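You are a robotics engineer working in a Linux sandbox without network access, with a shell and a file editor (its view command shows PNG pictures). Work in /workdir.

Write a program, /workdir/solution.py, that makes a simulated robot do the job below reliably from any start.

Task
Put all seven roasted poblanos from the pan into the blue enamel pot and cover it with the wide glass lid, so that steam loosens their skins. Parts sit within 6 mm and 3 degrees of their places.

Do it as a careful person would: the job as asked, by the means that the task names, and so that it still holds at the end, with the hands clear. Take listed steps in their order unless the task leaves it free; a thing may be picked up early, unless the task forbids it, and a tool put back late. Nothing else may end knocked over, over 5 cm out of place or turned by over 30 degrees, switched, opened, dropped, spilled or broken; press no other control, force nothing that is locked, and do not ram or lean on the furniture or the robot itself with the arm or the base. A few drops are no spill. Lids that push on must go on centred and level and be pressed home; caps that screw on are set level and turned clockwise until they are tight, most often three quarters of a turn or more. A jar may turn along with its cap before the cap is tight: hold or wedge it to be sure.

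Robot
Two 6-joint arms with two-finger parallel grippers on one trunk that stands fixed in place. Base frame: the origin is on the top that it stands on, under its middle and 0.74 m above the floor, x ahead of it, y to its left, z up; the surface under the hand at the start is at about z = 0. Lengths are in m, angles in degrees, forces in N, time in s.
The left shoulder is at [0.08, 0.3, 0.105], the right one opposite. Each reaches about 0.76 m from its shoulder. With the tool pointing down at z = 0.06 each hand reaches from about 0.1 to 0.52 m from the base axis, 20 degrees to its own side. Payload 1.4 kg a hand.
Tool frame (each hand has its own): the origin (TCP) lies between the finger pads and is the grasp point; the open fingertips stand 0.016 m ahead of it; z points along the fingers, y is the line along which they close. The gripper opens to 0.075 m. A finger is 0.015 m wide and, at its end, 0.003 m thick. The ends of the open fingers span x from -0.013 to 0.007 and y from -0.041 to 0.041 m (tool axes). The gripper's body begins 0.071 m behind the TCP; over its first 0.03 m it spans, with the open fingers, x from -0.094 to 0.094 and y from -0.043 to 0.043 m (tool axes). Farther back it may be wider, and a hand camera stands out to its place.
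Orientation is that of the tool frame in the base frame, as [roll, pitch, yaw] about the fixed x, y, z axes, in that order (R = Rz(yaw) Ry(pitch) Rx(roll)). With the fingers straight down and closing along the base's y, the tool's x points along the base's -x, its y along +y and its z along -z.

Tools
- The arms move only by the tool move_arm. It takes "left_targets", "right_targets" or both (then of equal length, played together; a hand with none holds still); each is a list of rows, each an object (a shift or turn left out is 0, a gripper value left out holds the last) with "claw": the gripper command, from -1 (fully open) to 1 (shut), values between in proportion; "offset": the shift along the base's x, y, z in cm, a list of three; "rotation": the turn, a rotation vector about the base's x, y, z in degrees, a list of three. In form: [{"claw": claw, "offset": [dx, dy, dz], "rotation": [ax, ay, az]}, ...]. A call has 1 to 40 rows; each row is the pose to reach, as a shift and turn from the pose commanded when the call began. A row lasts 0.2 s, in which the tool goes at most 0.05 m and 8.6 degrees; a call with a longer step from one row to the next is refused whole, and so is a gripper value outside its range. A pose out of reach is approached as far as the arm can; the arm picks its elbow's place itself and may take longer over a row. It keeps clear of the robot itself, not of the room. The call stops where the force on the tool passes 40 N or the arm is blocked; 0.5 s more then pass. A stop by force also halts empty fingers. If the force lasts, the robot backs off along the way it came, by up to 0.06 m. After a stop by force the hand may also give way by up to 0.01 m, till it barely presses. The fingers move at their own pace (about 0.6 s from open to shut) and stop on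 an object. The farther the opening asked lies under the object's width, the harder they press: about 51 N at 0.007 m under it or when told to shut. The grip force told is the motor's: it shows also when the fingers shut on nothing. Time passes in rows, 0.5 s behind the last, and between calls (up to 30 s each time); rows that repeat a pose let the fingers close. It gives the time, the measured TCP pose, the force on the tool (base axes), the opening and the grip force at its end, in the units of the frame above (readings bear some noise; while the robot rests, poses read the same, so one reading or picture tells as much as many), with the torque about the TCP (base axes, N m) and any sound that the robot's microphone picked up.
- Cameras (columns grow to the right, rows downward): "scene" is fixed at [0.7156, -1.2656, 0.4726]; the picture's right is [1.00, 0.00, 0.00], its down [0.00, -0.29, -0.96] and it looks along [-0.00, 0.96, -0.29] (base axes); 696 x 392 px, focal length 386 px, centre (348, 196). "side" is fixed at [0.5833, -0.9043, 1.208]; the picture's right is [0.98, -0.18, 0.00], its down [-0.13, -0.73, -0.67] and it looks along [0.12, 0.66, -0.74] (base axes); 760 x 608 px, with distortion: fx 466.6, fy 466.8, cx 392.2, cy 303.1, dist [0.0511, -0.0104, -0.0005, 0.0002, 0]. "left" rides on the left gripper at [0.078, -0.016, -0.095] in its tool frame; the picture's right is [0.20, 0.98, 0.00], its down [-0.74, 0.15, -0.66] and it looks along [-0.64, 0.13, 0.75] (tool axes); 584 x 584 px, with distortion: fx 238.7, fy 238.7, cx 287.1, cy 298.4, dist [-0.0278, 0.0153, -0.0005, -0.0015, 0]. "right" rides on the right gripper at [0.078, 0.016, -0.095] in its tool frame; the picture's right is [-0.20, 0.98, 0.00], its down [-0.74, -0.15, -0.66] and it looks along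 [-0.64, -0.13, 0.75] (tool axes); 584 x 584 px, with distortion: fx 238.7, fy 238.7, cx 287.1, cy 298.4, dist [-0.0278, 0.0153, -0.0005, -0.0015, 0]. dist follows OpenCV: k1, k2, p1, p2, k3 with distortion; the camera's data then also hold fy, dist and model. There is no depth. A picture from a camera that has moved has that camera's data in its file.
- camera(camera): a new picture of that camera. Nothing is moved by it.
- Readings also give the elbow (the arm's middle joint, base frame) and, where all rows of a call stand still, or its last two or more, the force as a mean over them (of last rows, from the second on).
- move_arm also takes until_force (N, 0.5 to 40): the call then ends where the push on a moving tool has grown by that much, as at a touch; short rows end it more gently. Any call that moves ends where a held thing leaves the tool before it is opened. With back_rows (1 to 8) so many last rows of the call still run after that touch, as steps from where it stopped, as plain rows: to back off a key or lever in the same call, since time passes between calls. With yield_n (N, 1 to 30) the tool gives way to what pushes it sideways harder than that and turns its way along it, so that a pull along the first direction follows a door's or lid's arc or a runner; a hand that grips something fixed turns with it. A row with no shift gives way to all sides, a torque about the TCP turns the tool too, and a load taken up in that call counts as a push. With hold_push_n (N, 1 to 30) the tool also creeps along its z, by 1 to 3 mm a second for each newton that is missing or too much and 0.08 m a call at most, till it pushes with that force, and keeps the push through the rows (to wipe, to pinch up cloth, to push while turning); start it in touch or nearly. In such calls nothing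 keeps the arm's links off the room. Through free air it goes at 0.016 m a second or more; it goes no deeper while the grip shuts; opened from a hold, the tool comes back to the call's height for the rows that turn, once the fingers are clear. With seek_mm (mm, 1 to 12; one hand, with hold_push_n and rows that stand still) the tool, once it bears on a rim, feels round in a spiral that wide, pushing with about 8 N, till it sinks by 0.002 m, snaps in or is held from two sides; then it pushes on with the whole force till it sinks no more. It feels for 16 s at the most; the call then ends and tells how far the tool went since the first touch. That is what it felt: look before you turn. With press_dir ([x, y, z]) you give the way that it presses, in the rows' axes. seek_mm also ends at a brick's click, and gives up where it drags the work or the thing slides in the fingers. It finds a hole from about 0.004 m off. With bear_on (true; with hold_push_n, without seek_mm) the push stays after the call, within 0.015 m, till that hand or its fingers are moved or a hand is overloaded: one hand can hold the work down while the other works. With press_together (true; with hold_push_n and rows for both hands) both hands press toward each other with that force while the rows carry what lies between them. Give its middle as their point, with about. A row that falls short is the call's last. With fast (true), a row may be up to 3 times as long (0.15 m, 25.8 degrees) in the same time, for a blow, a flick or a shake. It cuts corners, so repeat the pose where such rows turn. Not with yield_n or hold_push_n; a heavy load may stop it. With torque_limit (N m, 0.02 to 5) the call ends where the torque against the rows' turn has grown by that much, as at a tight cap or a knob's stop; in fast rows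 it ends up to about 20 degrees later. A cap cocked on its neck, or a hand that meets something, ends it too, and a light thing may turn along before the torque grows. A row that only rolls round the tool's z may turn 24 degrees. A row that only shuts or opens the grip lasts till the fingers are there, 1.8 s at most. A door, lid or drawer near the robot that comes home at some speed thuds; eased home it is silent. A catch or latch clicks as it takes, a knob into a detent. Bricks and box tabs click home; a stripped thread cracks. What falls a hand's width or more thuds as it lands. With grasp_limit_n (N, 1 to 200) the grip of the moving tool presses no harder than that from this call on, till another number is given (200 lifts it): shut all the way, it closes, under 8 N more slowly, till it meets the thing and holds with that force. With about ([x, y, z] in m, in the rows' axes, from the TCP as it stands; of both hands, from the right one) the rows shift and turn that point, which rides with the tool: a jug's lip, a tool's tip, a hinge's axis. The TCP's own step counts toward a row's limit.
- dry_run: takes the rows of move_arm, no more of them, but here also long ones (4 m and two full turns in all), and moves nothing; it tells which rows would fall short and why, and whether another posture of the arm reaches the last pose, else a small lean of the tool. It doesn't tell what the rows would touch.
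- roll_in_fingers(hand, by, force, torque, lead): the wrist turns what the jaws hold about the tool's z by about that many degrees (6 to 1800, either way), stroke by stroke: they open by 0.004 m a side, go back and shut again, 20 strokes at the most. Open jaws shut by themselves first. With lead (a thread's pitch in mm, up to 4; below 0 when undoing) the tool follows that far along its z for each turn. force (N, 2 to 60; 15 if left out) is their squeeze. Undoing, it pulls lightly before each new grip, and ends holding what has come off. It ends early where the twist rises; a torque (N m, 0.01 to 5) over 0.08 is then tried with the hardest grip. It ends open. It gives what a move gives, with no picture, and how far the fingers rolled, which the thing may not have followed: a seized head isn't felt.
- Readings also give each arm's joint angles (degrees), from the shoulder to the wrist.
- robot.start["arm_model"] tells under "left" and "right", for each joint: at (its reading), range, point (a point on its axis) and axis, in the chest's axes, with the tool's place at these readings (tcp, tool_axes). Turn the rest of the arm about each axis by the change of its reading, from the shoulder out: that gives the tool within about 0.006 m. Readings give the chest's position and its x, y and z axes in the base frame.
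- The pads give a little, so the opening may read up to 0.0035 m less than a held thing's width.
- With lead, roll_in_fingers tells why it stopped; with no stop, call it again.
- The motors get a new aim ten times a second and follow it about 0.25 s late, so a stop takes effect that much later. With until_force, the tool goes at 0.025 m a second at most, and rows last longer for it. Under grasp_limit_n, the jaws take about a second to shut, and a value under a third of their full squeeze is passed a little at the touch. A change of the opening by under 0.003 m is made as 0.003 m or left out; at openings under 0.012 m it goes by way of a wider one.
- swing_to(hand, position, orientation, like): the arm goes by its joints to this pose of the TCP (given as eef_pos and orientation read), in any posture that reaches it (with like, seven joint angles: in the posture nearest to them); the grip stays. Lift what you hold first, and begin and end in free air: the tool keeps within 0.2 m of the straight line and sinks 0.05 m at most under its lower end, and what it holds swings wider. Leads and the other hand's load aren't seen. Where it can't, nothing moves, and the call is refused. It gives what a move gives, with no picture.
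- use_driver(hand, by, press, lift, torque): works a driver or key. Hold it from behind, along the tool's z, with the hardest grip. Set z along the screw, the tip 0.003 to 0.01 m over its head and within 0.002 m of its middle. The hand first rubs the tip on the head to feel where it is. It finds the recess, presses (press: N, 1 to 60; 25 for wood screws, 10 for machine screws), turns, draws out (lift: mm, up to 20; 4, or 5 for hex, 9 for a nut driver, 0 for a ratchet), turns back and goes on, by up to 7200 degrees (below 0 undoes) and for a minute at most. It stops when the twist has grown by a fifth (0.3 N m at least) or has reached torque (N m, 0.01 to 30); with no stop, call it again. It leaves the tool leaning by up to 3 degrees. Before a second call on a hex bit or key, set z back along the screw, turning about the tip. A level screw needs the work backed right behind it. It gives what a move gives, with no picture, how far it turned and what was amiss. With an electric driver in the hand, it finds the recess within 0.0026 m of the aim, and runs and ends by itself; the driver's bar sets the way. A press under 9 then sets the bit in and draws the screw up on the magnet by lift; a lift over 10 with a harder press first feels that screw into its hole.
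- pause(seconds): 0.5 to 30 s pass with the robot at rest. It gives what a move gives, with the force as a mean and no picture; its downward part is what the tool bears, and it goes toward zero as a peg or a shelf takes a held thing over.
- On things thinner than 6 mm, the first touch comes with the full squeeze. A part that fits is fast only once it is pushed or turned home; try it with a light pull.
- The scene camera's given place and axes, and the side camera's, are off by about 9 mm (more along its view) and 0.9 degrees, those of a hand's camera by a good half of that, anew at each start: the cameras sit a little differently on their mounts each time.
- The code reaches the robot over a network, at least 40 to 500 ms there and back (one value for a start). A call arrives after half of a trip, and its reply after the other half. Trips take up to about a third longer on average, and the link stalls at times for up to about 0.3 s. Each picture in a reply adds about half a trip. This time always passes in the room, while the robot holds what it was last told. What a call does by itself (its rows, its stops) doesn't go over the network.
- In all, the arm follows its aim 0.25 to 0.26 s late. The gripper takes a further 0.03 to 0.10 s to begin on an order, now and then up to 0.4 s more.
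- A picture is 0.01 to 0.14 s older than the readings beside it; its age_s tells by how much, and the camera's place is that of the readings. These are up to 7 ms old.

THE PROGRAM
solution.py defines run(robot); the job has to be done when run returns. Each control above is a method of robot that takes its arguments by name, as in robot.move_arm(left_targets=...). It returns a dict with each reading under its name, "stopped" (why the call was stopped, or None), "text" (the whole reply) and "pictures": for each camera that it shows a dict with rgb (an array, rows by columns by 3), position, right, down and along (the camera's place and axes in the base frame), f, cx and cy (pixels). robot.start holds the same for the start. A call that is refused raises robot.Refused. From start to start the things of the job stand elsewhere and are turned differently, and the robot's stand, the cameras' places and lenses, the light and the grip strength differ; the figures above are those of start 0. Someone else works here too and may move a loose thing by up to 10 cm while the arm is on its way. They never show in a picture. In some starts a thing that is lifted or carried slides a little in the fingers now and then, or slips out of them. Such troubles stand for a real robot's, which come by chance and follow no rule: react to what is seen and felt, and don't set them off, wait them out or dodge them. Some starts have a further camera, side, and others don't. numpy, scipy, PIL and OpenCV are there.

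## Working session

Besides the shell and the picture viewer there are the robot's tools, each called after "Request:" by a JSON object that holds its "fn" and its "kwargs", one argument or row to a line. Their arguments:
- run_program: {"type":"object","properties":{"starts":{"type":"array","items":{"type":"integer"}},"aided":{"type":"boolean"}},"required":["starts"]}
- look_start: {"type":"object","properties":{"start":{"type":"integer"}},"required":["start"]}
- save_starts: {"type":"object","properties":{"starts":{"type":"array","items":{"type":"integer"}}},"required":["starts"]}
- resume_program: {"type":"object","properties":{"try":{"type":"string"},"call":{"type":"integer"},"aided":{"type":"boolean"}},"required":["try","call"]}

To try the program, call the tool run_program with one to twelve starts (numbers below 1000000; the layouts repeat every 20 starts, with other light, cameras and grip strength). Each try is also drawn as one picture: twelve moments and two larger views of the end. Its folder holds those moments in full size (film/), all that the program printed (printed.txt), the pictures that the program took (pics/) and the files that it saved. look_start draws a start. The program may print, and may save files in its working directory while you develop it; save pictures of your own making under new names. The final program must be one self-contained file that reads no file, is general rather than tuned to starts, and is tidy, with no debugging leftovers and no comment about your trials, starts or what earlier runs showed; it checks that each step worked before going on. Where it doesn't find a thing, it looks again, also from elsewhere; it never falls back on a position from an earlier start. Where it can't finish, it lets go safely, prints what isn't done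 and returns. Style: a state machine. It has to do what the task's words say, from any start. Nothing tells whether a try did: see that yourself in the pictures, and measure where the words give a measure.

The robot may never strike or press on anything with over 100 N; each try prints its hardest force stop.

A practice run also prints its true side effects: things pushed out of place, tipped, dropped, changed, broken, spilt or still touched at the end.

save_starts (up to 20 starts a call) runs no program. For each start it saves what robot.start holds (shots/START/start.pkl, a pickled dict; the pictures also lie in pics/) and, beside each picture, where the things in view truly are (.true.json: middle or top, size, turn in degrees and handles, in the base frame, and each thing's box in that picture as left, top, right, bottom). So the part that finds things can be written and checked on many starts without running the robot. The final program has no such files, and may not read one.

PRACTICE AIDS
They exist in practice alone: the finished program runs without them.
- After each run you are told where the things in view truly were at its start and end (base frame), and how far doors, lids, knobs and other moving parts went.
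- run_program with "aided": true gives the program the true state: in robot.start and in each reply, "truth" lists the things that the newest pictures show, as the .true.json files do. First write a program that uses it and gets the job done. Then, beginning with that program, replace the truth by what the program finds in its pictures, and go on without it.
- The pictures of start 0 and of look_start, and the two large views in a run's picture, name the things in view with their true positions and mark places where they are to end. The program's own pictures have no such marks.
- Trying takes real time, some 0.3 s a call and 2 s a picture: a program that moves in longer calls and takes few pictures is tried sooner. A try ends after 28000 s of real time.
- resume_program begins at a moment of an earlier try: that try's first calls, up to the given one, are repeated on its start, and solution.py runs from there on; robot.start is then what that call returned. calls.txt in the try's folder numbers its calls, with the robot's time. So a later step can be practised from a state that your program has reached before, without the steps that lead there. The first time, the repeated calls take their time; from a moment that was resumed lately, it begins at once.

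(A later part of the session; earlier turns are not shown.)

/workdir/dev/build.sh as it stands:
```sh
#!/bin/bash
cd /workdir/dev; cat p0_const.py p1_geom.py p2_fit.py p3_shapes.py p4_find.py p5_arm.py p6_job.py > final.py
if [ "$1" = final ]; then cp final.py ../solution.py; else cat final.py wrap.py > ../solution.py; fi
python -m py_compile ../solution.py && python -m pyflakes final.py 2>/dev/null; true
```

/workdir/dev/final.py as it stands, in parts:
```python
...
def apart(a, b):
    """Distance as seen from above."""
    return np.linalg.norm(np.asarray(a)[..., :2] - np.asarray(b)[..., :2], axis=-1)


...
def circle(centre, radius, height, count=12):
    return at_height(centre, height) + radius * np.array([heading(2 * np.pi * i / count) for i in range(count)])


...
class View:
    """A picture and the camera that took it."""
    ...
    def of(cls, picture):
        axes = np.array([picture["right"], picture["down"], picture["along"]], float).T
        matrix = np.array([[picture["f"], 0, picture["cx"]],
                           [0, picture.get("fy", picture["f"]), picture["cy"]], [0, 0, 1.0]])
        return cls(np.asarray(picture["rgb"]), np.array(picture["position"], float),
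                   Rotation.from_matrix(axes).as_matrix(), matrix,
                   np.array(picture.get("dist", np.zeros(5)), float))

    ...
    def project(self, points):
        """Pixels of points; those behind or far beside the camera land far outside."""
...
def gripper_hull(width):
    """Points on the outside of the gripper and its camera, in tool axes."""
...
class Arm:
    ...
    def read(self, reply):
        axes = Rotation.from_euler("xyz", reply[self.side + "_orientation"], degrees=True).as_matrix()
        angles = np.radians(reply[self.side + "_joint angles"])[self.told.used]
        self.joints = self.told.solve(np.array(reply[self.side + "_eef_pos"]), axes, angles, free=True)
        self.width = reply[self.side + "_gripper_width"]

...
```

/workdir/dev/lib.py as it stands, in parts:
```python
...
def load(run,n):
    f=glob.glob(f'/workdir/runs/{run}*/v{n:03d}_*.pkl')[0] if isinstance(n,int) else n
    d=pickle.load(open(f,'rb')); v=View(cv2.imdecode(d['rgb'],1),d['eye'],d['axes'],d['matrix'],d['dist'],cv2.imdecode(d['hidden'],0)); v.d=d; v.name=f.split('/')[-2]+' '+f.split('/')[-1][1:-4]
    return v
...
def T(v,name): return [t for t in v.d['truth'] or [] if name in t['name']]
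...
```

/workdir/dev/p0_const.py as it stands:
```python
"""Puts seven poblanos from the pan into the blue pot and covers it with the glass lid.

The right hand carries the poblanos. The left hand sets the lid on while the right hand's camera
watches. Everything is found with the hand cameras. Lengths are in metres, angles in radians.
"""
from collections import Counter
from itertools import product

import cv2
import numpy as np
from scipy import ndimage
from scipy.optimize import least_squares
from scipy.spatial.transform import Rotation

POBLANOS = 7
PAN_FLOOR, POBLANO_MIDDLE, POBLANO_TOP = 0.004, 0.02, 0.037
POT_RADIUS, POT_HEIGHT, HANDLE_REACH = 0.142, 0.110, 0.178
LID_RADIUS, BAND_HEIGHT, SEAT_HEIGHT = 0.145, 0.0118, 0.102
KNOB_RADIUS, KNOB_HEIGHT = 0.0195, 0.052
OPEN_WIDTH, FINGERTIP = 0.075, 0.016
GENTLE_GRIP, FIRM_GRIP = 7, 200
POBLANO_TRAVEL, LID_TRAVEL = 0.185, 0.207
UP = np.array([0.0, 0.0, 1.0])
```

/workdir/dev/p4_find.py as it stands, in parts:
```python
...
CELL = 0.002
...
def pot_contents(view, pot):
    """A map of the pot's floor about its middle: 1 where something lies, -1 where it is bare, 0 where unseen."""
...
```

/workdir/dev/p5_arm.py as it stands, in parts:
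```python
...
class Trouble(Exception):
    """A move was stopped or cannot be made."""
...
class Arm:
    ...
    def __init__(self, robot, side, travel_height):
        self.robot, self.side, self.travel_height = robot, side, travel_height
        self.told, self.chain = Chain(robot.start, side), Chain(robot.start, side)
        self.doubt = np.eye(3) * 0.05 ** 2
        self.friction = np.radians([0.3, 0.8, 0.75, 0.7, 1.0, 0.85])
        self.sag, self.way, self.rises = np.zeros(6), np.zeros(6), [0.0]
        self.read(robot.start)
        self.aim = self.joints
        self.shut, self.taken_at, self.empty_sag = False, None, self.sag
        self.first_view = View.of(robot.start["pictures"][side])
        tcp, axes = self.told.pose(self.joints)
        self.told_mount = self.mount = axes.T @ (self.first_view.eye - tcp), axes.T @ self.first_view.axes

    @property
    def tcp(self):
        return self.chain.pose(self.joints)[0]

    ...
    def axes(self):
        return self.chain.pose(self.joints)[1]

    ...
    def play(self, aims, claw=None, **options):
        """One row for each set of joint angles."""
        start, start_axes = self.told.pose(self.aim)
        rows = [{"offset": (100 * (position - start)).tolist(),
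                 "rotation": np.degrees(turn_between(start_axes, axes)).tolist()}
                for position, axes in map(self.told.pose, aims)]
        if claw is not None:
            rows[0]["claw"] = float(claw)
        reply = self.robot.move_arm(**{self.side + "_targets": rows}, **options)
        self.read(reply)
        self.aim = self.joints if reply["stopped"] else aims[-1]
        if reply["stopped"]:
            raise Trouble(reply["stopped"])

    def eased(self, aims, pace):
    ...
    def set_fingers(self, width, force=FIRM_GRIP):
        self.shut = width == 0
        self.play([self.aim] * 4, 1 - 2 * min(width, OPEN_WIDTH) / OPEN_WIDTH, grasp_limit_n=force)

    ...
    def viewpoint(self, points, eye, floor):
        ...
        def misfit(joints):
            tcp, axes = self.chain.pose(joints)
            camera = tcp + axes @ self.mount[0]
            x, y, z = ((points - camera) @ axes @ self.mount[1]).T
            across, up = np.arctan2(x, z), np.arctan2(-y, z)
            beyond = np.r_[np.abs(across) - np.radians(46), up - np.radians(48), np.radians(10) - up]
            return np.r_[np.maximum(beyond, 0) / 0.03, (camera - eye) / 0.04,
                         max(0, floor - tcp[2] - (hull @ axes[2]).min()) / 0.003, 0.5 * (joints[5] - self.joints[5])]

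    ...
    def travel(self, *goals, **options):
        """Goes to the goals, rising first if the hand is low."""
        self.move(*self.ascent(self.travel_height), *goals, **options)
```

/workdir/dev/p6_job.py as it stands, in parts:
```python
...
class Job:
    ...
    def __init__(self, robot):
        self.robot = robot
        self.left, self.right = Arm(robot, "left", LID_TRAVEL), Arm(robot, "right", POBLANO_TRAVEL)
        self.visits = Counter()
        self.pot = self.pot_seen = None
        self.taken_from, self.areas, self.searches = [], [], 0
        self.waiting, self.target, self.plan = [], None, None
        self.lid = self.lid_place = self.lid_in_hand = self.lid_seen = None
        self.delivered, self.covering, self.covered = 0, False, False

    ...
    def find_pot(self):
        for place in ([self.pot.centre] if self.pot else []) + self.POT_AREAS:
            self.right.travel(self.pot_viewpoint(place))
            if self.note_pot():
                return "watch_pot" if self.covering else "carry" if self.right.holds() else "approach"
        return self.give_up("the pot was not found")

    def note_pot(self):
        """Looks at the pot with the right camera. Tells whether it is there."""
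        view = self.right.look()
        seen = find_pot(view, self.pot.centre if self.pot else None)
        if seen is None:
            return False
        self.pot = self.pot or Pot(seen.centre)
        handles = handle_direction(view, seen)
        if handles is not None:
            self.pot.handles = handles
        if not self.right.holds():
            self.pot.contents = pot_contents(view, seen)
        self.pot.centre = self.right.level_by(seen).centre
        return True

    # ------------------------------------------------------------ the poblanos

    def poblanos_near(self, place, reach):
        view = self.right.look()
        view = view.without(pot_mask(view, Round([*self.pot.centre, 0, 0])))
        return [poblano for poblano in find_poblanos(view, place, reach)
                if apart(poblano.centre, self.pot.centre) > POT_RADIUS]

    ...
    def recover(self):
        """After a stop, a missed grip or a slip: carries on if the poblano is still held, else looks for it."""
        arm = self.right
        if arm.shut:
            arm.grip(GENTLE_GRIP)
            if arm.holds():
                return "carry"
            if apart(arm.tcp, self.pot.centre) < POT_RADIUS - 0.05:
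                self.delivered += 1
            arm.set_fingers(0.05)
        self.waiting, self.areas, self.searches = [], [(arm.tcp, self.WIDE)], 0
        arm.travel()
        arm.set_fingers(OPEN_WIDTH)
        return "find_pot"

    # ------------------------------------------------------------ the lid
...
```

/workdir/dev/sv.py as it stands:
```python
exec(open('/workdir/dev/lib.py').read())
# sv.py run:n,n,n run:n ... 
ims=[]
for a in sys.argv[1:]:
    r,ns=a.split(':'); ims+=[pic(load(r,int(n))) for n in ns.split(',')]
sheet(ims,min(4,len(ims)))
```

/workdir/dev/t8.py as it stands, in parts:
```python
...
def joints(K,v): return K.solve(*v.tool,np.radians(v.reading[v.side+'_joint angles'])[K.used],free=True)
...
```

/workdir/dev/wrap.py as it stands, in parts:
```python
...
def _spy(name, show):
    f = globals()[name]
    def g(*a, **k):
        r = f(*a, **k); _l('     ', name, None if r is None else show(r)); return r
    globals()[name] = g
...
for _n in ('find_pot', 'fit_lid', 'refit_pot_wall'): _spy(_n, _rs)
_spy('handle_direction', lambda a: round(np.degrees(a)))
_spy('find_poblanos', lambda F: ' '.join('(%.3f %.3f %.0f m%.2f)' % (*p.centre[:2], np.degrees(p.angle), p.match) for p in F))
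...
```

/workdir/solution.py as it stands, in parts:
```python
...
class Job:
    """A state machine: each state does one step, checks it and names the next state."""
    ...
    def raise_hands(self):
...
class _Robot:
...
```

View /workdir/dev/v.png

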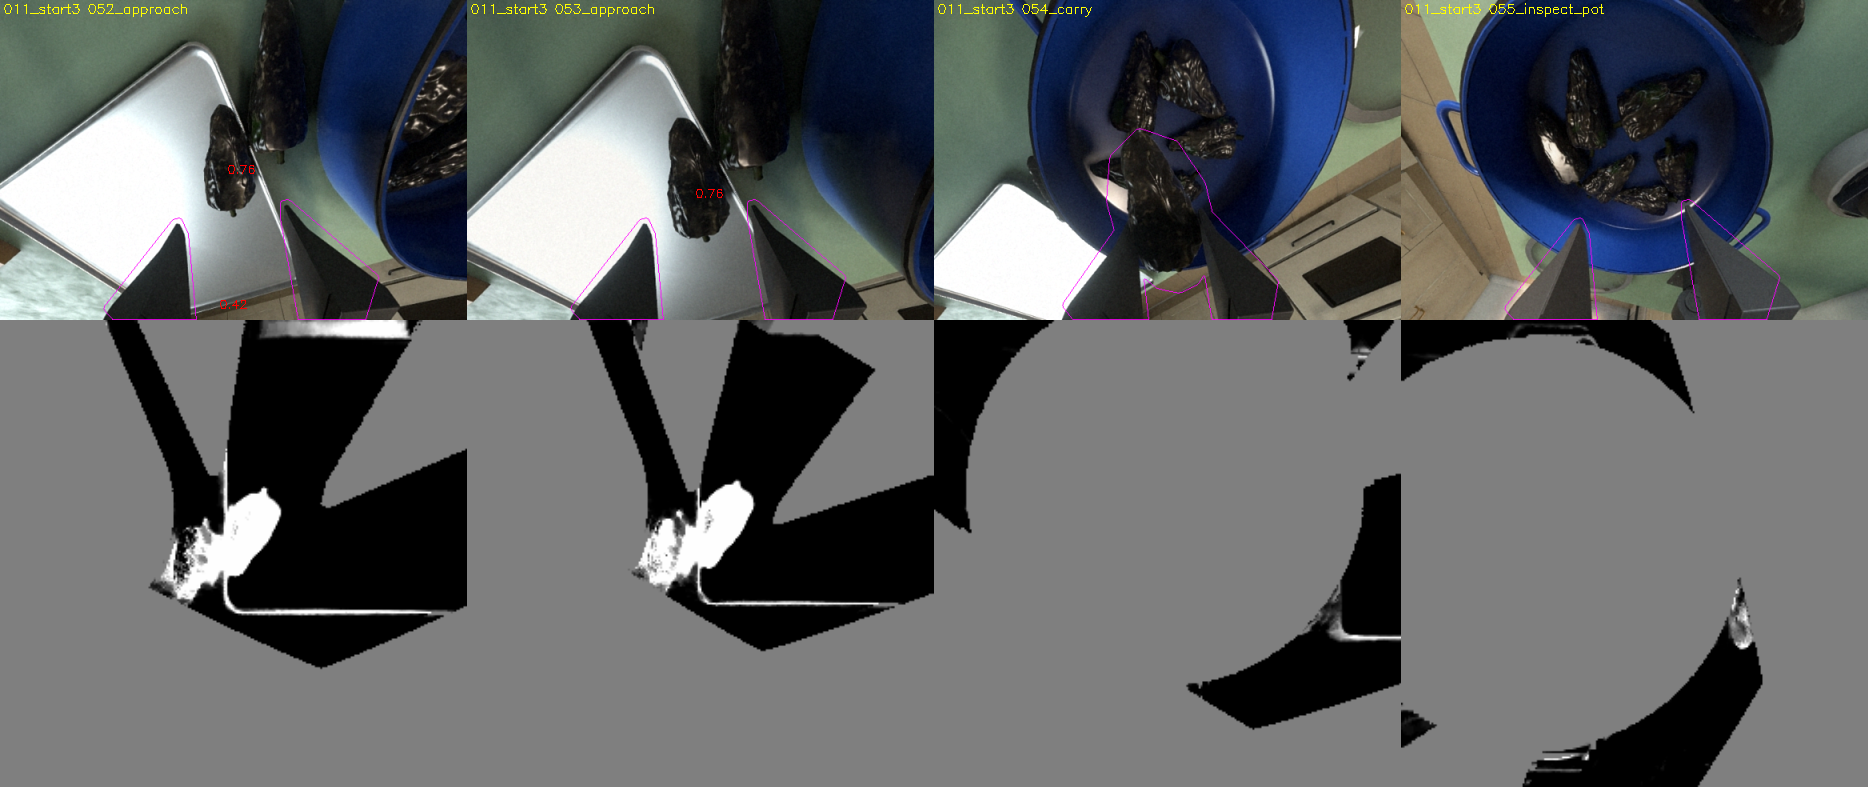

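```bash
cd /workdir/runs; grep -H -B3 "STOPPED" 0*/dev.log | grep -E "STOPPED|STATE" | cut -c1-125 | grep -B1 "left the tool" | grep -v '^--' | sed 's/dev.log//; s/skewR.*//' | head -50; cd ../dev; python sv.py 011_start5:$(ls ../runs/011_start5/v*survey.pkl | sed 's/.*v0*\([0-9]*\)_.*/\1/' | sed -n '7,18p' | paste -sd,)
```

```text
007_start1/-STATE carry t 110.8 call 47 
007_start1/:   STOPPED stopped in row 5 (right hand): the held thing left the tool; the commanded pose is now the meas
007_start1/-STATE carry t 183.5 call 81 
007_start1/:   STOPPED stopped in row 5 (right hand): the held thing left the tool; the commanded pose is now the meas
007_start1/-STATE carry t 219.4 call 98 
007_start1/:   STOPPED stopped in row 5 (right hand): the held thing left the tool; the commanded pose is now the meas
007_start1/-STATE carry t 255.6 call 115 
007_start1/:   STOPPED stopped in row 9 (right hand): the held thing left the tool; the commanded pose is now the meas
007_start1/-STATE carry t 456.2 call 202 
007_start1/:   STOPPED stopped in row 5 (right hand): the held thing left the tool; the commanded pose is now the meas
007_start1/-STATE release t 503.3 call 221 
007_start1/:   STOPPED stopped in row 20 (right hand): the held thing left the tool; the commanded pose is now the mea
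007_start6/-STATE carry t 158.3 call 72 
007_start6/:   STOPPED stopped in row 6 (right hand): the held thing left the tool; the commanded pose is now the meas
007_start6/-STATE carry t 195.7 call 88 
007_start6/:   STOPPED stopped in row 7 (right hand): the held thing left the tool; the commanded pose is now the meas
007_start6/-STATE release t 239.3 call 106 
007_start6/:   STOPPED stopped in row 16 (right hand): the held thing left the tool; the commanded pose is now the mea
007_start7/-STATE release t 163.9 call 80 
007_start7/:   STOPPED stopped in row 40 (right hand): the held thing left the tool; the commanded pose is now the mea
007_start8/-STATE carry t 33.6 call 20 
007_start8/:   STOPPED stopped in row 4 (right hand): the held thing left the tool; the commanded pose is now the meas
007_start8/-STATE carry t 96.3 call 52 
007_start8/:   STOPPED stopped in row 5 (right hand): the held thing left the tool; the commanded pose is now the meas
008_start0/:   STOPPED stopped in row 7 (right hand): the held thing left the tool; the commanded pose is now the meas
008_start0/:   STOPPED stopped in row 7 (right hand): the held thing left the tool; the commanded pose is now the meas
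008_start1/:   STOPPED stopped in row 4 (right hand): the held thing left the tool; the commanded pose is now the meas
009_start1/-STATE carry t 187.4 call 86 
009_start1/:   STOPPED stopped in row 6 (right hand): the held thing left the tool; the commanded pose is now the meas
010_start24/-STATE lift_lid t 356.1 call 170 
010_start24/:   STOPPED stopped in row 5 (left hand): the held thing left the tool; the commanded pose is now the meas
010_start29/-STATE carry t 119.0 call 65 
010_start29/:   STOPPED stopped in row 13 (right hand): the held thing left the tool; the commanded pose is now the me
010_start34/-STATE carry t 289.6 call 154 
010_start34/:   STOPPED stopped in row 5 (right hand): the held thing left the tool; the commanded pose is now the mea
011_start5/:   STOPPED stopped in row 6 (right hand): the held thing left the tool; the commanded pose is now the meas
```

View /workdir/dev/v.png

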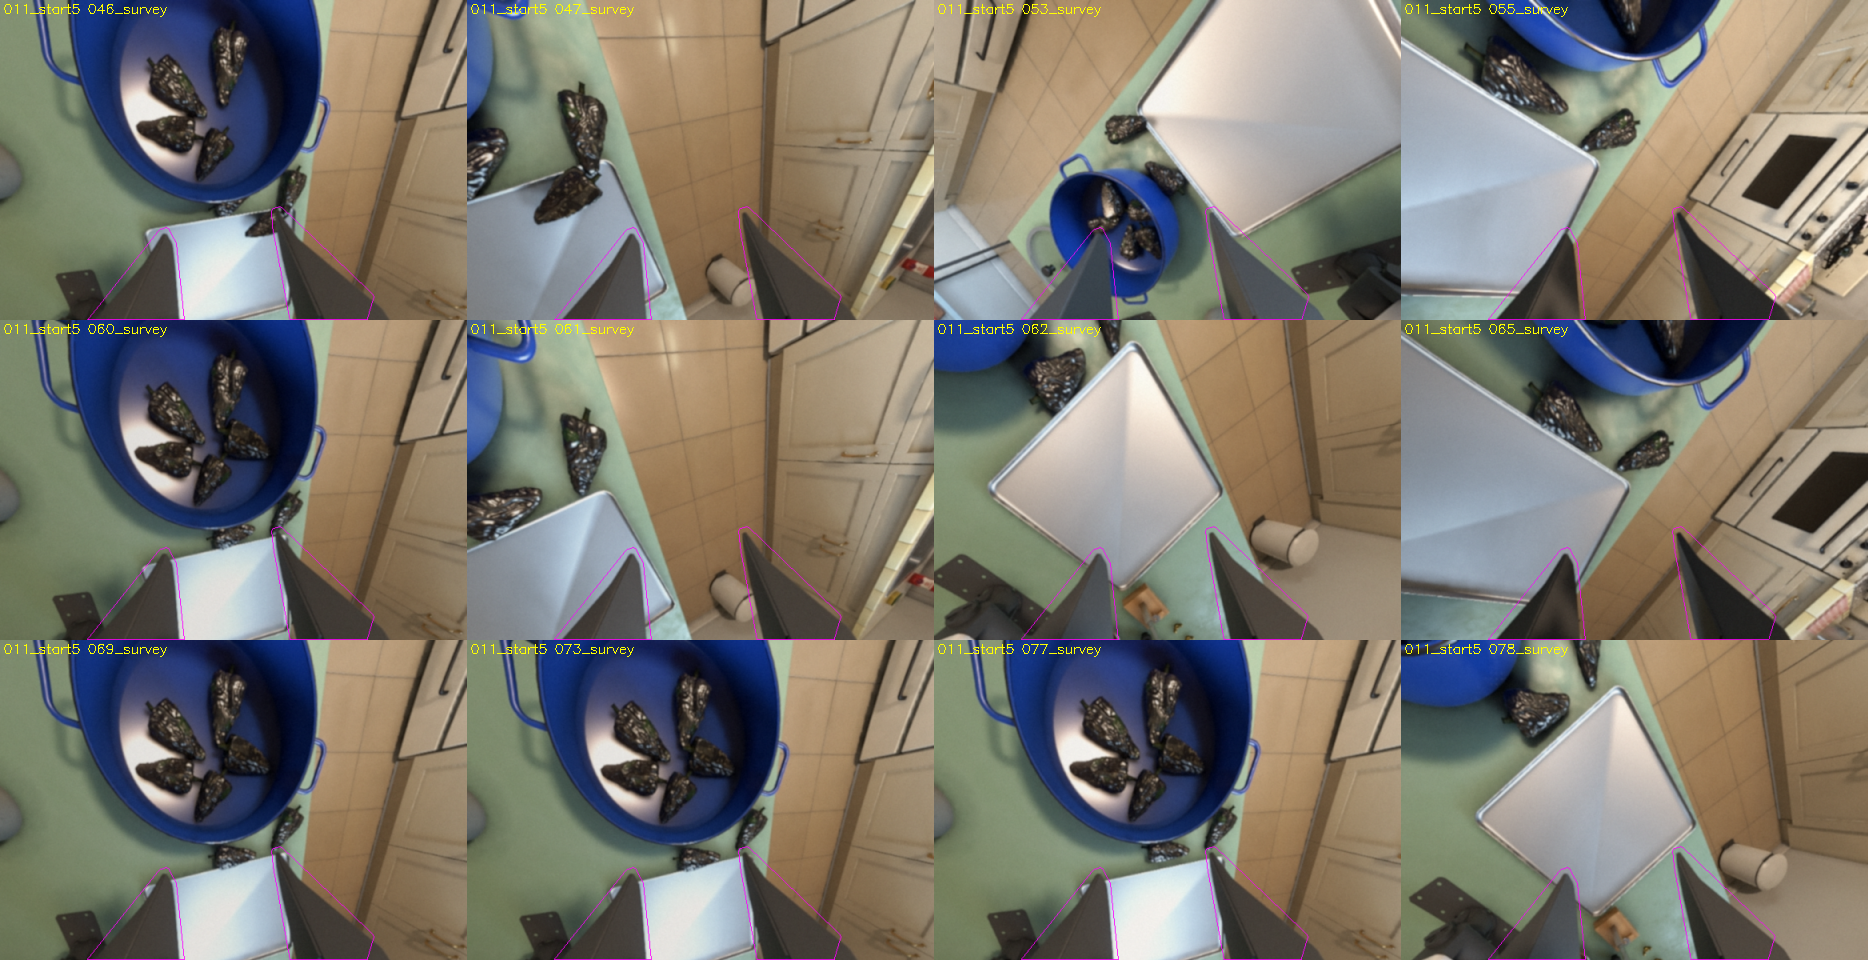

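```bash
cd /workdir/runs; python - <<'E'
L=open('011_start5/dev.log').read().split('STATE ')
idx=[i for i,b in enumerate(L) if b.startswith('pull_clear')]
def show(b):
    for l in b.split('\n'):
        if l.strip() and 'look' not in l: print('  ',l.strip().replace('skewR','')[:140])
i=idx[0]
for b in L[i-7:i-4]+L[i-1:i+1]: show(b)
print('......')
i=idx[3]
for b in L[i-1:i+6]: show(b)
E
```

```text
   carry t 519.6 call 255  [ 1.3  2.2 -0.1] -0.001 w 0.0521 gf 5.7 in 4
   move r ok goal [0.327 0.044 0.192] err [-0.5 -0.2  1.1] lean 18 roll 34 w 0.0 F [4.2, 4.2, 2.8] call 256
   recover t 523.9 call 256  [ 1.3  2.2 -0.1] -0.001 w 0.0 gf 7.6 in 4
   find_pot t 529.1 call 259  [ 1.3  2.2 -0.1] -0.001 w 0.0746 gf 0.0 in 5
   move r ok goal [ 0.261 -0.05   0.307] err [-1.2 -1.4  4.6] lean 31 roll -7 w 0.0746 F [2.9, 2.5, 5.3] call 260
   find_pot (array([ 0.3547,  0.0793,  0.0063, -0.0007, -0.0013]), 0.81)
   handle_direction -17
   approach t 541.2 call 265  [ 1.3  2.2 -0.1] -0.001 w 0.0746 gf 0.1 in 5
   move r ok goal [ 0.506 -0.115  0.09 ] err [-0.5 -0.6 -2.2] lean 34 roll -48 w 0.0746 F [7.2, 1.3, 1.2] call 266
   find_poblanos (0.519 -0.062 60 m0.78) (0.467 -0.138 0 m0.59)
   pull_clear t 547.7 call 267  [ 1.3  2.2 -0.1] -0.001 w 0.0746 gf 0.0 in 5
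......
   approach t 642.7 call 309  [ 1.3  1.8 -0.4] -0.001 w 0.075 gf 0.1 in 6
   move r ok goal [ 0.503 -0.116  0.089] err [-0.   1.4 -3.1] lean 35 roll -36 w 0.075 F [7.8, 1.4, 2.0] call 310
   find_poblanos (0.515 -0.061 60 m0.85)
   pull_clear t 647.6 call 311  [ 1.3  1.8 -0.4] -0.001 w 0.075 gf 0.0 in 6
   approach t 647.6 call 311  [ 1.3  1.8 -0.4] -0.001 w 0.075 gf 0.0 in 6
   move r ok goal [ 0.394 -0.13   0.104] err [ 1.3  0.8 -2.7] lean 10 roll 2 w 0.075 F [-0.1, -0.6, 0.7] call 312
   find_poblanos (0.503 -0.063 55 m0.86) (0.379 -0.105 195 m0.71)
   move r ok goal [ 0.38  -0.122  0.066] err [-0.5 -0.5  1.3] lean 10 roll 8 w 0.075 F [5.3, 1.8, 0.5] call 314
   find_poblanos (0.375 -0.103 195 m0.74) (0.499 -0.065 55 m0.73)
   grasp t 654.1 call 315  [ 1.3  1.8 -0.4] -0.001 w 0.075 gf 0.0 in 6
   move r ok goal [ 0.374 -0.112  0.057] err [-0.4  0.5  0.3] lean 10 roll 10 w 0.075 F [6.0, 1.1, 1.1] call 316
   move r ok goal [ 0.374 -0.112  0.051] err [-0.9 -0.  -0.1] lean 10 roll 10 w 0.075 F [-1.0, -1.5, 1.6] call 317
   move r ok goal [ 0.374 -0.112  0.046] err [ 0.  -0.1  1.1] lean 10 roll 10 w 0.075 F [0.3, -0.1, 2.5] call 318
   move r ok goal [ 0.374 -0.112  0.041] err [-1.2  0.6  0.7] lean 10 roll 10 w 0.075 F [1.2, 0.1, 1.4] call 319
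   move r ok goal [ 0.374 -0.112  0.036] err [-1.   0.8  0.7] lean 10 roll 10 w 0.075 F [-0.1, -0.4, 2.7] call 320
   move r ok goal [ 0.374 -0.112  0.031] err [-0.4  0.5 -0.4] lean 10 roll 10 w 0.075 F [0.0, -0.5, 2.2] call 321
   move r ok goal [ 0.374 -0.112  0.026] err [ 0.5 -1.4  1. ] lean 10 roll 10 w 0.0748 F [1.5, 1.4, 5.0] call 322
   move r ok goal [ 0.374 -0.112  0.021] err [-0.1  0.3  5.5] lean 10 roll 10 w 0.0748 F [0.8, -0.1, 5.2] call 323
   carry t 677.2 call 326  [ 1.3  1.8 -0.4] -0.0011 w 0.053 gf 5.6 in 6
   move r ok goal [0.324 0.049 0.194] err [2.7 2.8 5. ] lean 18 roll 35 w 0.0 F [-1.3, -1.8, 0.2] call 327
   recover t 681.2 call 327  [ 1.3  1.8 -0.4] -0.0011 w 0.0 gf 29.2 in 6
   find_pot t 686.9 call 330  [ 1.3  1.8 -0.4] -0.0011 w 0.0748 gf 0.1 in 7
   move r ok goal [ 0.258 -0.045  0.307] err [-4.  -3.6  1.7] lean 31 roll -6 w 0.0748 F [3.3, 2.8, 4.4] call 331
   find_pot (array([ 0.3529,  0.0804,  0.0066, -0.0008,  0.0004]), 0.8)
   handle_direction -17
```

```bash
cd /workdir; python - <<'E'
import cv2,json,numpy as np,pickle
exec(open('dev/final.py').read())
ims=[]
for n in (0,4):
  s=pickle.load(open(f'shots/{n}/start.pkl','rb'))
  for cam in ('side','scene'):
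    if cam not in s['pictures']: continue
    v=View.of(s['pictures'][cam])
    for side in ('right',):
        tcp=np.array(s[side+'_eef_pos']); ax=Rotation.from_euler('xyz',s[side+'_orientation'],degrees=True).as_matrix()
        c=v.project((tcp+ax@[0,0,-.06])[None])[0]; r=int(.15*v.matrix[0,0]/np.linalg.norm(tcp-v.eye)); k=600/(2*r)
        M=np.array([[k,0,300-k*c[0]],[0,k,300-k*c[1]]]); im=cv2.warpAffine(v.rgb[...,::-1].copy(),M,(600,600),flags=cv2.INTER_CUBIC)
        im=(255*(im/255)**.6).astype(np.uint8)
        for u in v.project(tcp+gripper_hull(.075)@ax.T): cv2.circle(im,tuple((M@[*u,1]).astype(int).tolist()),2,(0,0,255),-1)
        ims.append(im)
cv2.imwrite('dev/v.png',np.hstack(ims[:3]))
E
```

```text
(no output)
```

View /workdir/dev/v.png

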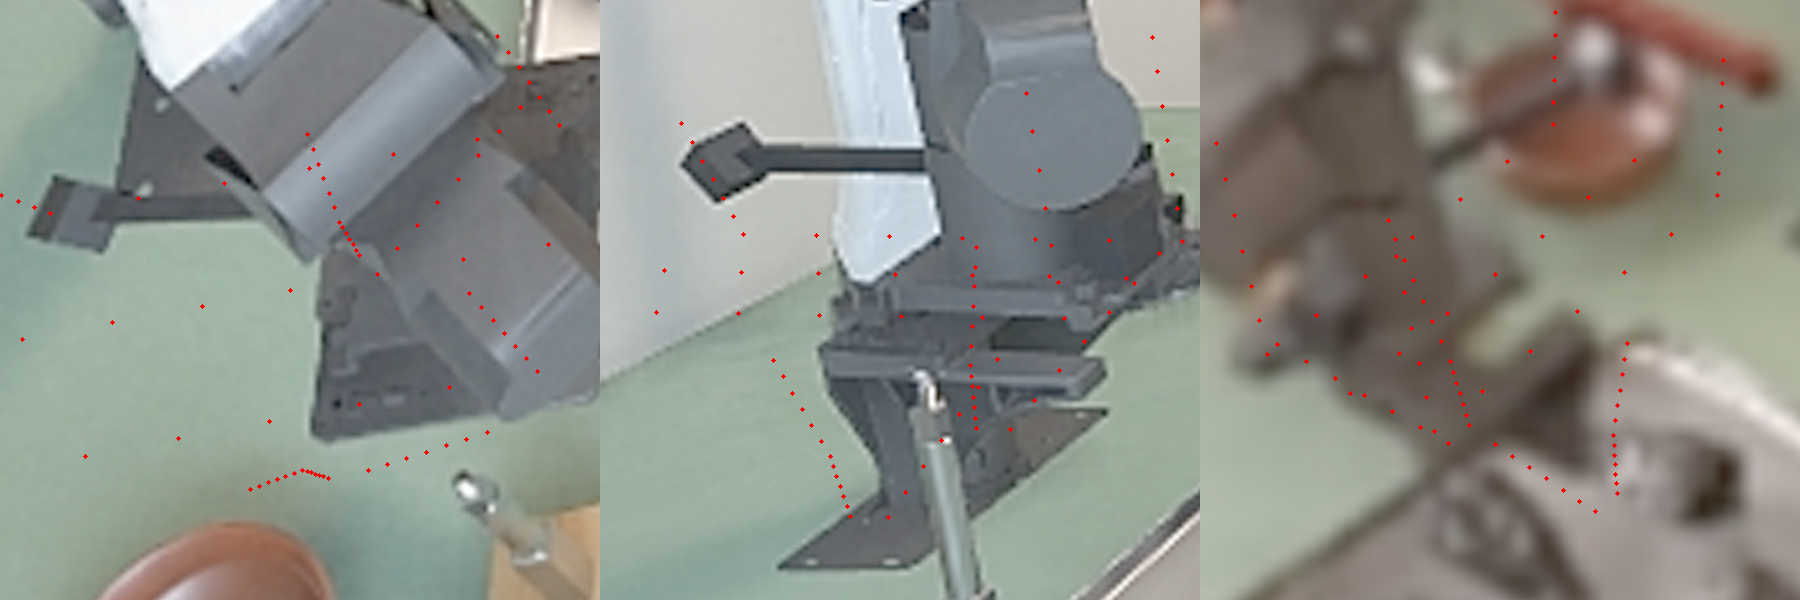

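```bash
cd /workdir/dev; cat > exp3.py <<'E'


def run(robot):
    global _JOB
    _JOB = job = Job(_Robot(robot)); job.raise_hands(); arm = job.right
    def rel(off, n):
        r = robot.move_arm(right_targets=[{'offset': [o * (i + 1) / n for o in off]} for i in range(n)])
        print(off, r['stopped'], r['right_eef_pos'], r['right_orientation'], [k for k in r if 'right' not in k and 'left' not in k]); print('   TEXT', r['text'][:330].replace('\n', ' | '))
        return r
    rel([0, 0, 0], 1)
    rel([-25, 10, 0], 10)
    rel([0, 0, 0], 2)
    rel([5, 0, 0], 3)
    rel([50, -20, 0], 20)
    rel([0, 0, 0], 2)
    r = rel([-10, 0, 0], 4)
    r = robot.swing_to(hand='right', position=r['right_eef_pos'], orientation=r['right_orientation']); print(r['right_eef_pos'], r['text'][:200])
E
./build.sh; cat exp3.py >> ../solution.py
```

```text
(no output)
```

Request:
{"fn": "run_program", "kwargs": {
  "starts": [3],
  "aided": true
}}

```text
start 3: the program ran to its end; ended at 21 s after 14 calls; force stops 0; side effects: none; picture: runs/012_start3/film.png
truly, at the start (base frame, m): blue enamel pot middle [0.286, 0.088, 0.055], turned 180.0 degrees; roasted poblano middle [0.452, -0.197, 0.021], turned -156.0 degrees; roasted poblano middle [0.376, -0.182, 0.021], turned 13.0 degrees; roasted poblano middle [0.296, -0.197, 0.021], turned -159.0 degrees; roasted poblano middle [0.216, -0.197, 0.021], turned -169.0 degrees; roasted poblano middle [0.42, -0.323, 0.021], turned 28.0 degrees; roasted poblano middle [0.333, -0.339, 0.021], turned -170.0 degrees; roasted poblano middle [0.251, -0.323, 0.021], turned 23.0 degrees; wide glass lid middle [0.331, 0.428, 0.03], turned 86.0 degrees; roasting pan middle [0.335, -0.261, 0.007], turned 90.0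 degrees; mill spindle middle [0.205, -0.498, 0.098], turned 90.0 degrees; spindle block middle [0.205, -0.52, 0.019], turned 90.0 degrees; crank washer middle [0.205, -0.548, 0.039], turned 90.0 degrees; clay dish middle [0.06, -0.505, 0.019], turned 90.0 degrees; nylon bush middle [0.145, -0.602, 0.012], turned 90.0 degrees
truly, at the end (base frame, m): blue enamel pot middle [0.286, 0.088, 0.055], turned 180.0 degrees; roasted poblano middle [0.452, -0.197, 0.021], turned -156.0 degrees; roasted poblano middle [0.376, -0.182, 0.021], turned 13.0 degrees; roasted poblano middle [0.296, -0.197, 0.021], turned -159.0 degrees; roasted poblano middle [0.216, -0.197, 0.021], turned -169.0 degrees; roasted poblano middle [0.42, -0.323, 0.021], turned 28.0 degrees; roasted poblano middle [0.333, -0.339, 0.021], turned -170.0 degrees; roasted poblano middle [0.251, -0.323, 0.021], turned 23.0 degrees; wide glass lid middle [0.331, 0.428, 0.03], turned 86.0 degrees; roasting pan middle [0.335, -0.261, 0.007], turned 90.0 degrees; mill spindle middle [0.205, -0.498, 0.098], turned 90.0 degrees
] | left_ft_force: [0.7, -0.8, 2.3] | left_mean force: [1.04, -1.04, 2.24] | left_wrist_torque: [-0.03, -0.09, -0.01] | left_gripper_width: 0.0749 | left_grip_force: 0.0 | left_joint angles: [-13.5, -30.4, 0.0, 95.0, 84.7, 92.4, -10.2] | left_elbow: [-0.0
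[5, 0, 0] None [0.1956, -0.0529, 0.2937] [-173.2, 29.3, -120.1] ['stopped', 'text', 'clock', 'chest position', 'chest axes', 'truth', 'pictures']
   TEXT clock: 15.2 | left_eef_pos: [0.2191, 0.3534, 0.2633] | left_orientation: [171.7, 29.7, -178.3] | left_ft_force: [0.2, -0.1, 2.1] | left_wrist_torque: [0.01, -0.11, 0.02] | left_gripper_width: 0.0749 | left_grip_force: 0.0 | left_joint angles: [-13.5, -30.4, 0.0, 95.0, 84.7, 92.4, -10.3] | left_elbow: [-0.0498, 0.273, 0.3331] | right_eef_pos: [0.1
[50, -20, 0] None [0.3825, -0.1198, 0.2956] [-172.9, 30.7, -119.8] ['stopped', 'text', 'clock', 'chest position', 'chest axes', 'truth', 'pictures']
   TEXT clock: 17.4 | left_eef_pos: [0.219, 0.3534, 0.2632] | left_orientation: [171.7, 29.6, -178.3] | left_ft_force: [1.3, -1.4, 1.9] | left_wrist_torque: [-0.04, -0.07, -0.03] | left_gripper_width: 0.0749 | left_grip_force: 0.1 | left_joint angles: [-13.6, -30.4, 0.0, 95.1, 84.7, 92.4, -10.3] | left_elbow: [-0.0498, 0.273, 0.3331] | right_eef_pos: [0.
[0, 0, 0] None [0.3822, -0.1194, 0.2958] [-173.1, 30.8, -119.5] ['stopped', 'text', 'clock', 'chest position', 'chest axes', 'truth', 'pictures']
   TEXT clock: 18.5 | left_eef_pos: [0.219, 0.3535, 0.2631] | left_orientation: [171.7, 29.6, -178.3] | left_ft_force: [1.3, -0.6, 2.4] | left_mean force: [1.12, -1.14, 1.93] | left_wrist_torque: [-0.01, -0.07, 0.0] | left_gripper_width: 0.0749 | left_grip_force: 0.0 | left_joint angles: [-13.6, -30.4, 0.0, 95.1, 84.7, 92.4, -10.3] | left_elbow: [-0.0498
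[-10, 0, 0] None [0.2795, -0.1207, 0.2945] [-174.4, 30.0, -118.3] ['stopped', 'text', 'clock', 'chest position', 'chest axes', 'truth', 'pictures']
   TEXT clock: 19.9 | left_eef_pos: [0.2189, 0.3535, 0.263] | left_orientation: [171.7, 29.6, -178.2] | left_ft_force: [1.4, -1.2, 2.3] | left_wrist_torque: [-0.03, -0.06, 0.03] | left_gripper_width: 0.0749 | left_grip_force: 0.1 | left_joint angles: [-13.6, -30.4, 0.0, 95.1, 84.7, 92.4, -10.3] | left_elbow: [-0.0498, 0.273, 0.3331] | right_eef_pos: [0.2
[0.2806, -0.1209, 0.2945] clock: 20.8
left_eef_pos: [0.2189, 0.3535, 0.263]
left_orientation: [171.7, 29.6, -178.2]
left_ft_force: [1.4, -0.4, 1.7]
left_wrist_torque: [-0.06, -0.05, 0.02]
left_gripper_width: 0.0749
left_grip_f
```

```bash
cd /workdir/dev; grep -v TEXT ../runs/012_start3/printed.txt | cut -c1-150 | head -12; sed -i "s/print('   TEXT', r\['text'\]\[:330\].replace('\\\\n', ' | '))/print('   TEXT', [l for l in r['text'].split('\\\\n') if not l.startswith(('left_','right_','chest','clock','truth'))][:3])/" exp3.py; grep TEXT exp3.py | cut -c100-; ./build.sh; cat exp3.py >> ../solution.py
```

```text
[0, 0, 0] None [0.2338, -0.0753, 0.2999] [-174.7, 30.7, -120.3] ['stopped', 'text', 'clock', 'chest position', 'chest axes', 'truth', 'pictures']
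[-25, 10, 0] None [0.149, -0.0417, 0.2983] [-174.4, 30.8, -118.2] ['stopped', 'text', 'clock', 'chest position', 'chest axes', 'truth', 'pictures']
[0, 0, 0] None [0.1493, -0.0418, 0.2979] [-174.4, 30.8, -118.8] ['stopped', 'text', 'clock', 'chest position', 'chest axes', 'truth', 'pictures']
[5, 0, 0] None [0.1956, -0.0529, 0.2937] [-173.2, 29.3, -120.1] ['stopped', 'text', 'clock', 'chest position', 'chest axes', 'truth', 'pictures']
[50, -20, 0] None [0.3825, -0.1198, 0.2956] [-172.9, 30.7, -119.8] ['stopped', 'text', 'clock', 'chest position', 'chest axes', 'truth', 'pictures']
[0, 0, 0] None [0.3822, -0.1194, 0.2958] [-173.1, 30.8, -119.5] ['stopped', 'text', 'clock', 'chest position', 'chest axes', 'truth', 'pictures']
[-10, 0, 0] None [0.2795, -0.1207, 0.2945] [-174.4, 30.0, -118.3] ['stopped', 'text', 'clock', 'chest position', 'chest axes', 'truth', 'pictures']
[0.2806, -0.1209, 0.2945] clock: 20.8
left_eef_pos: [0.2189, 0.3535, 0.263]
left_orientation: [171.7, 29.6, -178.2]
left_ft_force: [1.4, -0.4, 1.7]
left_wrist_torque: [-0.06, -0.05, 0.02]
t' not in k and 'left' not in k]); print('   TEXT', [l for l in r['text'].split('\n') if not l.startswith(('left_','right_','chest','clock','truth'))][:3])
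```

Request:
{"fn": "run_program", "kwargs": {
  "starts": [3]
}}

```text
start 3: the program ran to its end; ended at 21 s after 14 calls; force stops 0; side effects: none; picture: runs/013_start3/film.png
truly, at the start (base frame, m): blue enamel pot middle [0.286, 0.088, 0.055], turned 180.0 degrees; roasted poblano middle [0.452, -0.197, 0.021], turned -156.0 degrees; roasted poblano middle [0.376, -0.182, 0.021], turned 13.0 degrees; roasted poblano middle [0.296, -0.197, 0.021], turned -159.0 degrees; roasted poblano middle [0.216, -0.197, 0.021], turned -169.0 degrees; roasted poblano middle [0.42, -0.323, 0.021], turned 28.0 degrees; roasted poblano middle [0.333, -0.339, 0.021], turned -170.0 degrees; roasted poblano middle [0.251, -0.323, 0.021], turned 23.0 degrees; wide glass lid middle [0.331, 0.428, 0.03], turned 86.0 degrees; roasting pan middle [0.335, -0.261, 0.007], turned 90.0 degrees; mill spindle middle [0.205, -0.498, 0.098], turned 90.0 degrees; spindle block middle [0.205, -0.52, 0.019], turned 90.0 degrees; crank washer middle [0.205, -0.548, 0.039], turned 90.0 degrees; clay dish middle [0.06, -0.505, 0.019], turned 90.0 degrees; nylon bush middle [0.145, -0.602, 0.012], turned 90.0 degrees
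truly, at the end (base frame, m): blue enamel pot middle [0.286, 0.088, 0.055], turned 180.0 degrees; roasted poblano middle [0.452, -0.197, 0.021], turned -156.0 degrees; roasted poblano middle [0.376, -0.182, 0.021], turned 13.0 degrees; roasted poblano middle [0.296, -0.197, 0.021], turned -159.0 degrees; roasted poblano middle [0.216, -0.197, 0.021], turned -169.0 degrees; roasted poblano middle [0.42, -0.323, 0.021], turned 28.0 degrees; roasted poblano middle [0.333, -0.339, 0.021], turned -170.0 degrees; roasted poblano middle [0.251, -0.323, 0.021], turned 23.0 degrees; wide glass lid middle [0.331, 0.428, 0.03], turned 86.0 degrees; roasting pan middle [0.335, -0.261, 0.007], turned 90.0 degrees; mill spindle middle [0.205, -0.498, 0.098], turned 90.0 degrees
[0, 0, 0] None [0.2343, -0.0746, 0.2989] [-174.6, 30.5, -120.1] ['stopped', 'text', 'clock', 'chest position', 'chest axes', 'pictures']
   TEXT ["right joints allow a turn about the tool's z of: [130.0, -120.0]"]
[-25, 10, 0] None [0.1488, -0.0432, 0.2994] [-174.4, 30.9, -118.6] ['stopped', 'text', 'clock', 'chest position', 'chest axes', 'pictures']
   TEXT ['right hand out of reach, approached as far as the arm can: row 4 (row 4: joint 4 at its end (1 is at the shoulder); short by 0.019 m and 0.0 degrees)', "right joints allow a turn about the tool's z of: [110.0, -140.0]"]
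[0, 0, 0] None [0.149, -0.0433, 0.2994] [-174.4, 30.9, -118.9] ['stopped', 'text', 'clock', 'chest position', 'chest axes', 'pictures']
   TEXT ["right joints allow a turn about the tool's z of: [110.0, -140.0]"]
[5, 0, 0] None [0.196, -0.0524, 0.2941] [-173.2, 29.3, -120.1] ['stopped', 'text', 'clock', 'chest position', 'chest axes', 'pictures']
   TEXT ["right joints allow a turn about the tool's z of: [120.0, -130.0]"]
[50, -20, 0] None [0.3828, -0.12, 0.2967] [-172.9, 30.7, -119.8] ['stopped', 'text', 'clock', 'chest position', 'chest axes', 'pictures']
   TEXT ['right hand out of reach, approached as far as the arm can: row 8 (row 8: joint 4 at its end (1 is at the shoulder); short by 0.018 m and 0.0 degrees)', "right joints allow a turn about the tool's z of: [10.0, -90.0]"]
[0, 0, 0] None [0.3824, -0.1192, 0.2966] [-172.9, 30.9, -119.4] ['stopped', 'text', 'clock', 'chest position', 'chest axes', 'pictures']
   TEXT ["right joints allow a turn about the tool's z of: [10.0, -90.0]"]
[-10, 0, 0] None [0.2797, -0.1207, 0.2951] [-174.3, 30.1, -118.2] ['stopped', 'text', 'clock', 'chest position', 'chest axes', 'pictures']
   TEXT ["right joints allow a turn about the tool's z of: [150.0, -100.0]"]
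[0.2811, -0.1211, 0.2948] clock: 20.8
left_eef_pos: [0.2201, 0.3531, 0.2626]
left_orientation: [171.6, 29.1, -178.5]
left_ft_force: [1.0, -0.2, 1.7]
left_wrist_torque: [-0.01, -0.06, -0.01]
left_gripper_width: 0.0749
left_grip
```

```bash
cd /workdir/dev; python - <<'E'
def sub(f,a,b):
    s=open(f).read(); assert s.count(a)==1,(f,a,s.count(a)); open(f,'w').write(s.replace(a,b))
sub('p5_arm.py','''        self.aim = self.joints if reply["stopped"] else aims[-1]
        if reply["stopped"]:
            raise Trouble(reply["stopped"])
''','''        self.aim = self.joints
        if reply["stopped"]:
            raise Trouble(reply["stopped"])
        if "out of reach" in reply["text"] or np.abs(self.joints - aims[-1]).max() > 0.2:
            self.robot.swing_to(hand=self.side, position=reply[self.side + "_eef_pos"],
                                orientation=reply[self.side + "_orientation"], like=reply[self.side + "_joint angles"])
            raise Trouble(f"the {self.side} hand fell short")
        self.aim = aims[-1]
''')
sub('p5_arm.py','''                         max(0, floor - tcp[2] - (hull @ axes[2]).min()) / 0.003, 0.5 * (joints[5] - self.joints[5])]''',
'''                         max(0, floor - tcp[2] - (hull @ axes[2]).min()) / 0.003, max(0, TRUNK_REACH - tcp[0]) / 0.01,
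                         0.5 * (joints[5] - self.joints[5])]''')
sub('p0_const.py','OPEN_WIDTH, FINGERTIP = 0.075, 0.016','OPEN_WIDTH, FINGERTIP, TRUNK_REACH = 0.075, 0.016, 0.12')
sub('p6_job.py','''                if apart(poblano.centre, self.pot.centre) > POT_RADIUS]''','''                if apart(poblano.centre, self.pot.centre) > POT_RADIUS and poblano.centre[0] > TRUNK_REACH
                and apart(poblano.centre, self.right.chain.points[0]) > 0.1]''')
sub('p6_job.py','''            if apart(arm.tcp, self.pot.centre) < POT_RADIUS - 0.05:
                self.delivered += 1
            arm.set_fingers(0.05)
        self.waiting, self.areas, self.searches = [], [(arm.tcp, self.WIDE)], 0
        arm.travel()
        arm.set_fingers(OPEN_WIDTH)
        return "find_pot"
''','''            self.lost_one = True
            arm.set_fingers(0.05)
        self.waiting, self.areas, self.searches = [], [(arm.tcp, self.WIDE)], 0
        arm.travel()
        return "inspect_pot" if self.pot else "find_pot"
''')
sub('p6_job.py','''            self.pot.contents = pot_contents(view, seen)
''','''            contents = pot_contents(view, seen)
            if self.lost_one and area_gained(self.pot.contents, contents) > 0.0016:
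                self.delivered += 1
            self.pot.contents, self.lost_one = contents, False
''')
sub('p6_job.py','''self.delivered, self.covering, self.covered = 0, False, False''','''self.delivered, self.lost_one, self.covering, self.covered = 0, False, False, False''')
open('p4_find.py','a').write('''

def area_gained(before, after):
    """By how much the covered part of the pot's floor has grown, where both maps show it."""
    return ((after > 0) & (before < 0)).sum() * CELL ** 2 - ((after < 0) & (before > 0)).sum() * CELL ** 2
''')
sub('wrap.py',"_spy('handle_direction'","_spy('area_gained', lambda a: round(a, 5))\n_spy('handle_direction'")
E
./build.sh
cat > t_gain.py <<'E'
exec(open('/workdir/dev/lib.py').read())
for run in sorted(glob.glob('/workdir/runs/'+sys.argv[1]+'*')):
    prev=None;o=[]
    for f in sorted(glob.glob(run+'/v*_inspect_pot.pkl')+glob.glob(run+'/v*_find_pot.pkl')):
        v=load('',f); p=find_pot(v,v.d['pot'])
        if p is None: continue
        c=pot_contents(v,p); n=sum(apart(t['centre'],p.centre)<.14 for t in T(v,'poblano'))
        if prev is not None: o.append('%s%+d:%.0f'%('f' if 'find' in f else '',n-prev[1],area_gained(prev[0],c)*1e4))
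        prev=c,n
    print(run[-8:],' '.join(o))
E
python t_gain.py 010; python t_gain.py 011
```

```text
_start24 +1:38 +1:25 +1:30 +1:45 +1:76 +1:17 +1:36
_start25 +1:43 +1:22 +1:34 +1:36 +1:52 +1:28 +1:51
_start29 +1:30 +1:26 f+0:7 +1:23 +1:44 f+0:5 +1:32 +1:63 +1:2
_start30 +1:37 +1:20 +1:47 +1:13 +1:23 +1:38 +1:49
_start32 +1:30 +1:21 +1:37 +1:40 +1:9 +1:58 +1:25
_start34 +1:42 +1:23 +1:29 +1:38 +1:54 +1:28 f+0:-1 +1:41
_start35 +1:26 +1:33 +1:26 +1:32 +1:70 +1:5 +1:82
_start36 +1:33 +1:26 +1:26 +1:55 +1:30 +1:52 +1:51
_start37 +1:28 +1:49 +1:26 +1:28 +1:33 +1:51 +1:-3
_start38 +1:37 +1:42 +1:32 +1:37 +1:17 +1:17 +1:65
_start39 +1:36 +1:37 +1:41 +1:18 +1:49 +1:24 +1:39
_start43 +1:31 +1:30 +1:43 +1:11 +1:69 +1:26 +1:28
1_start3 f+0:0 +1:38 f+0:-2 +1:19 +1:42 f+0:-6 +1:30 +1:54 +1:21 f+0:6
1_start5 f+0:0 +1:43 f+0:-3 +1:26 f+0:-5 +1:10 f+0:4 +1:25 f+0:6 f+0:1 +1:24 f+0:13 f+0:5 f+0:-3 f+0:5
1_start9 f+0:0 +1:32 f+0:1 +1:17 f+0:1 +1:31 f+0:-6 +1:34 f+0:-2 +1:42 +1:39
```

```bash
cd /workdir/dev; sed -i 's/contents) > 0.0016/contents) > 0.0018/' p6_job.py; ./build.sh
```

```text
(no output)
```

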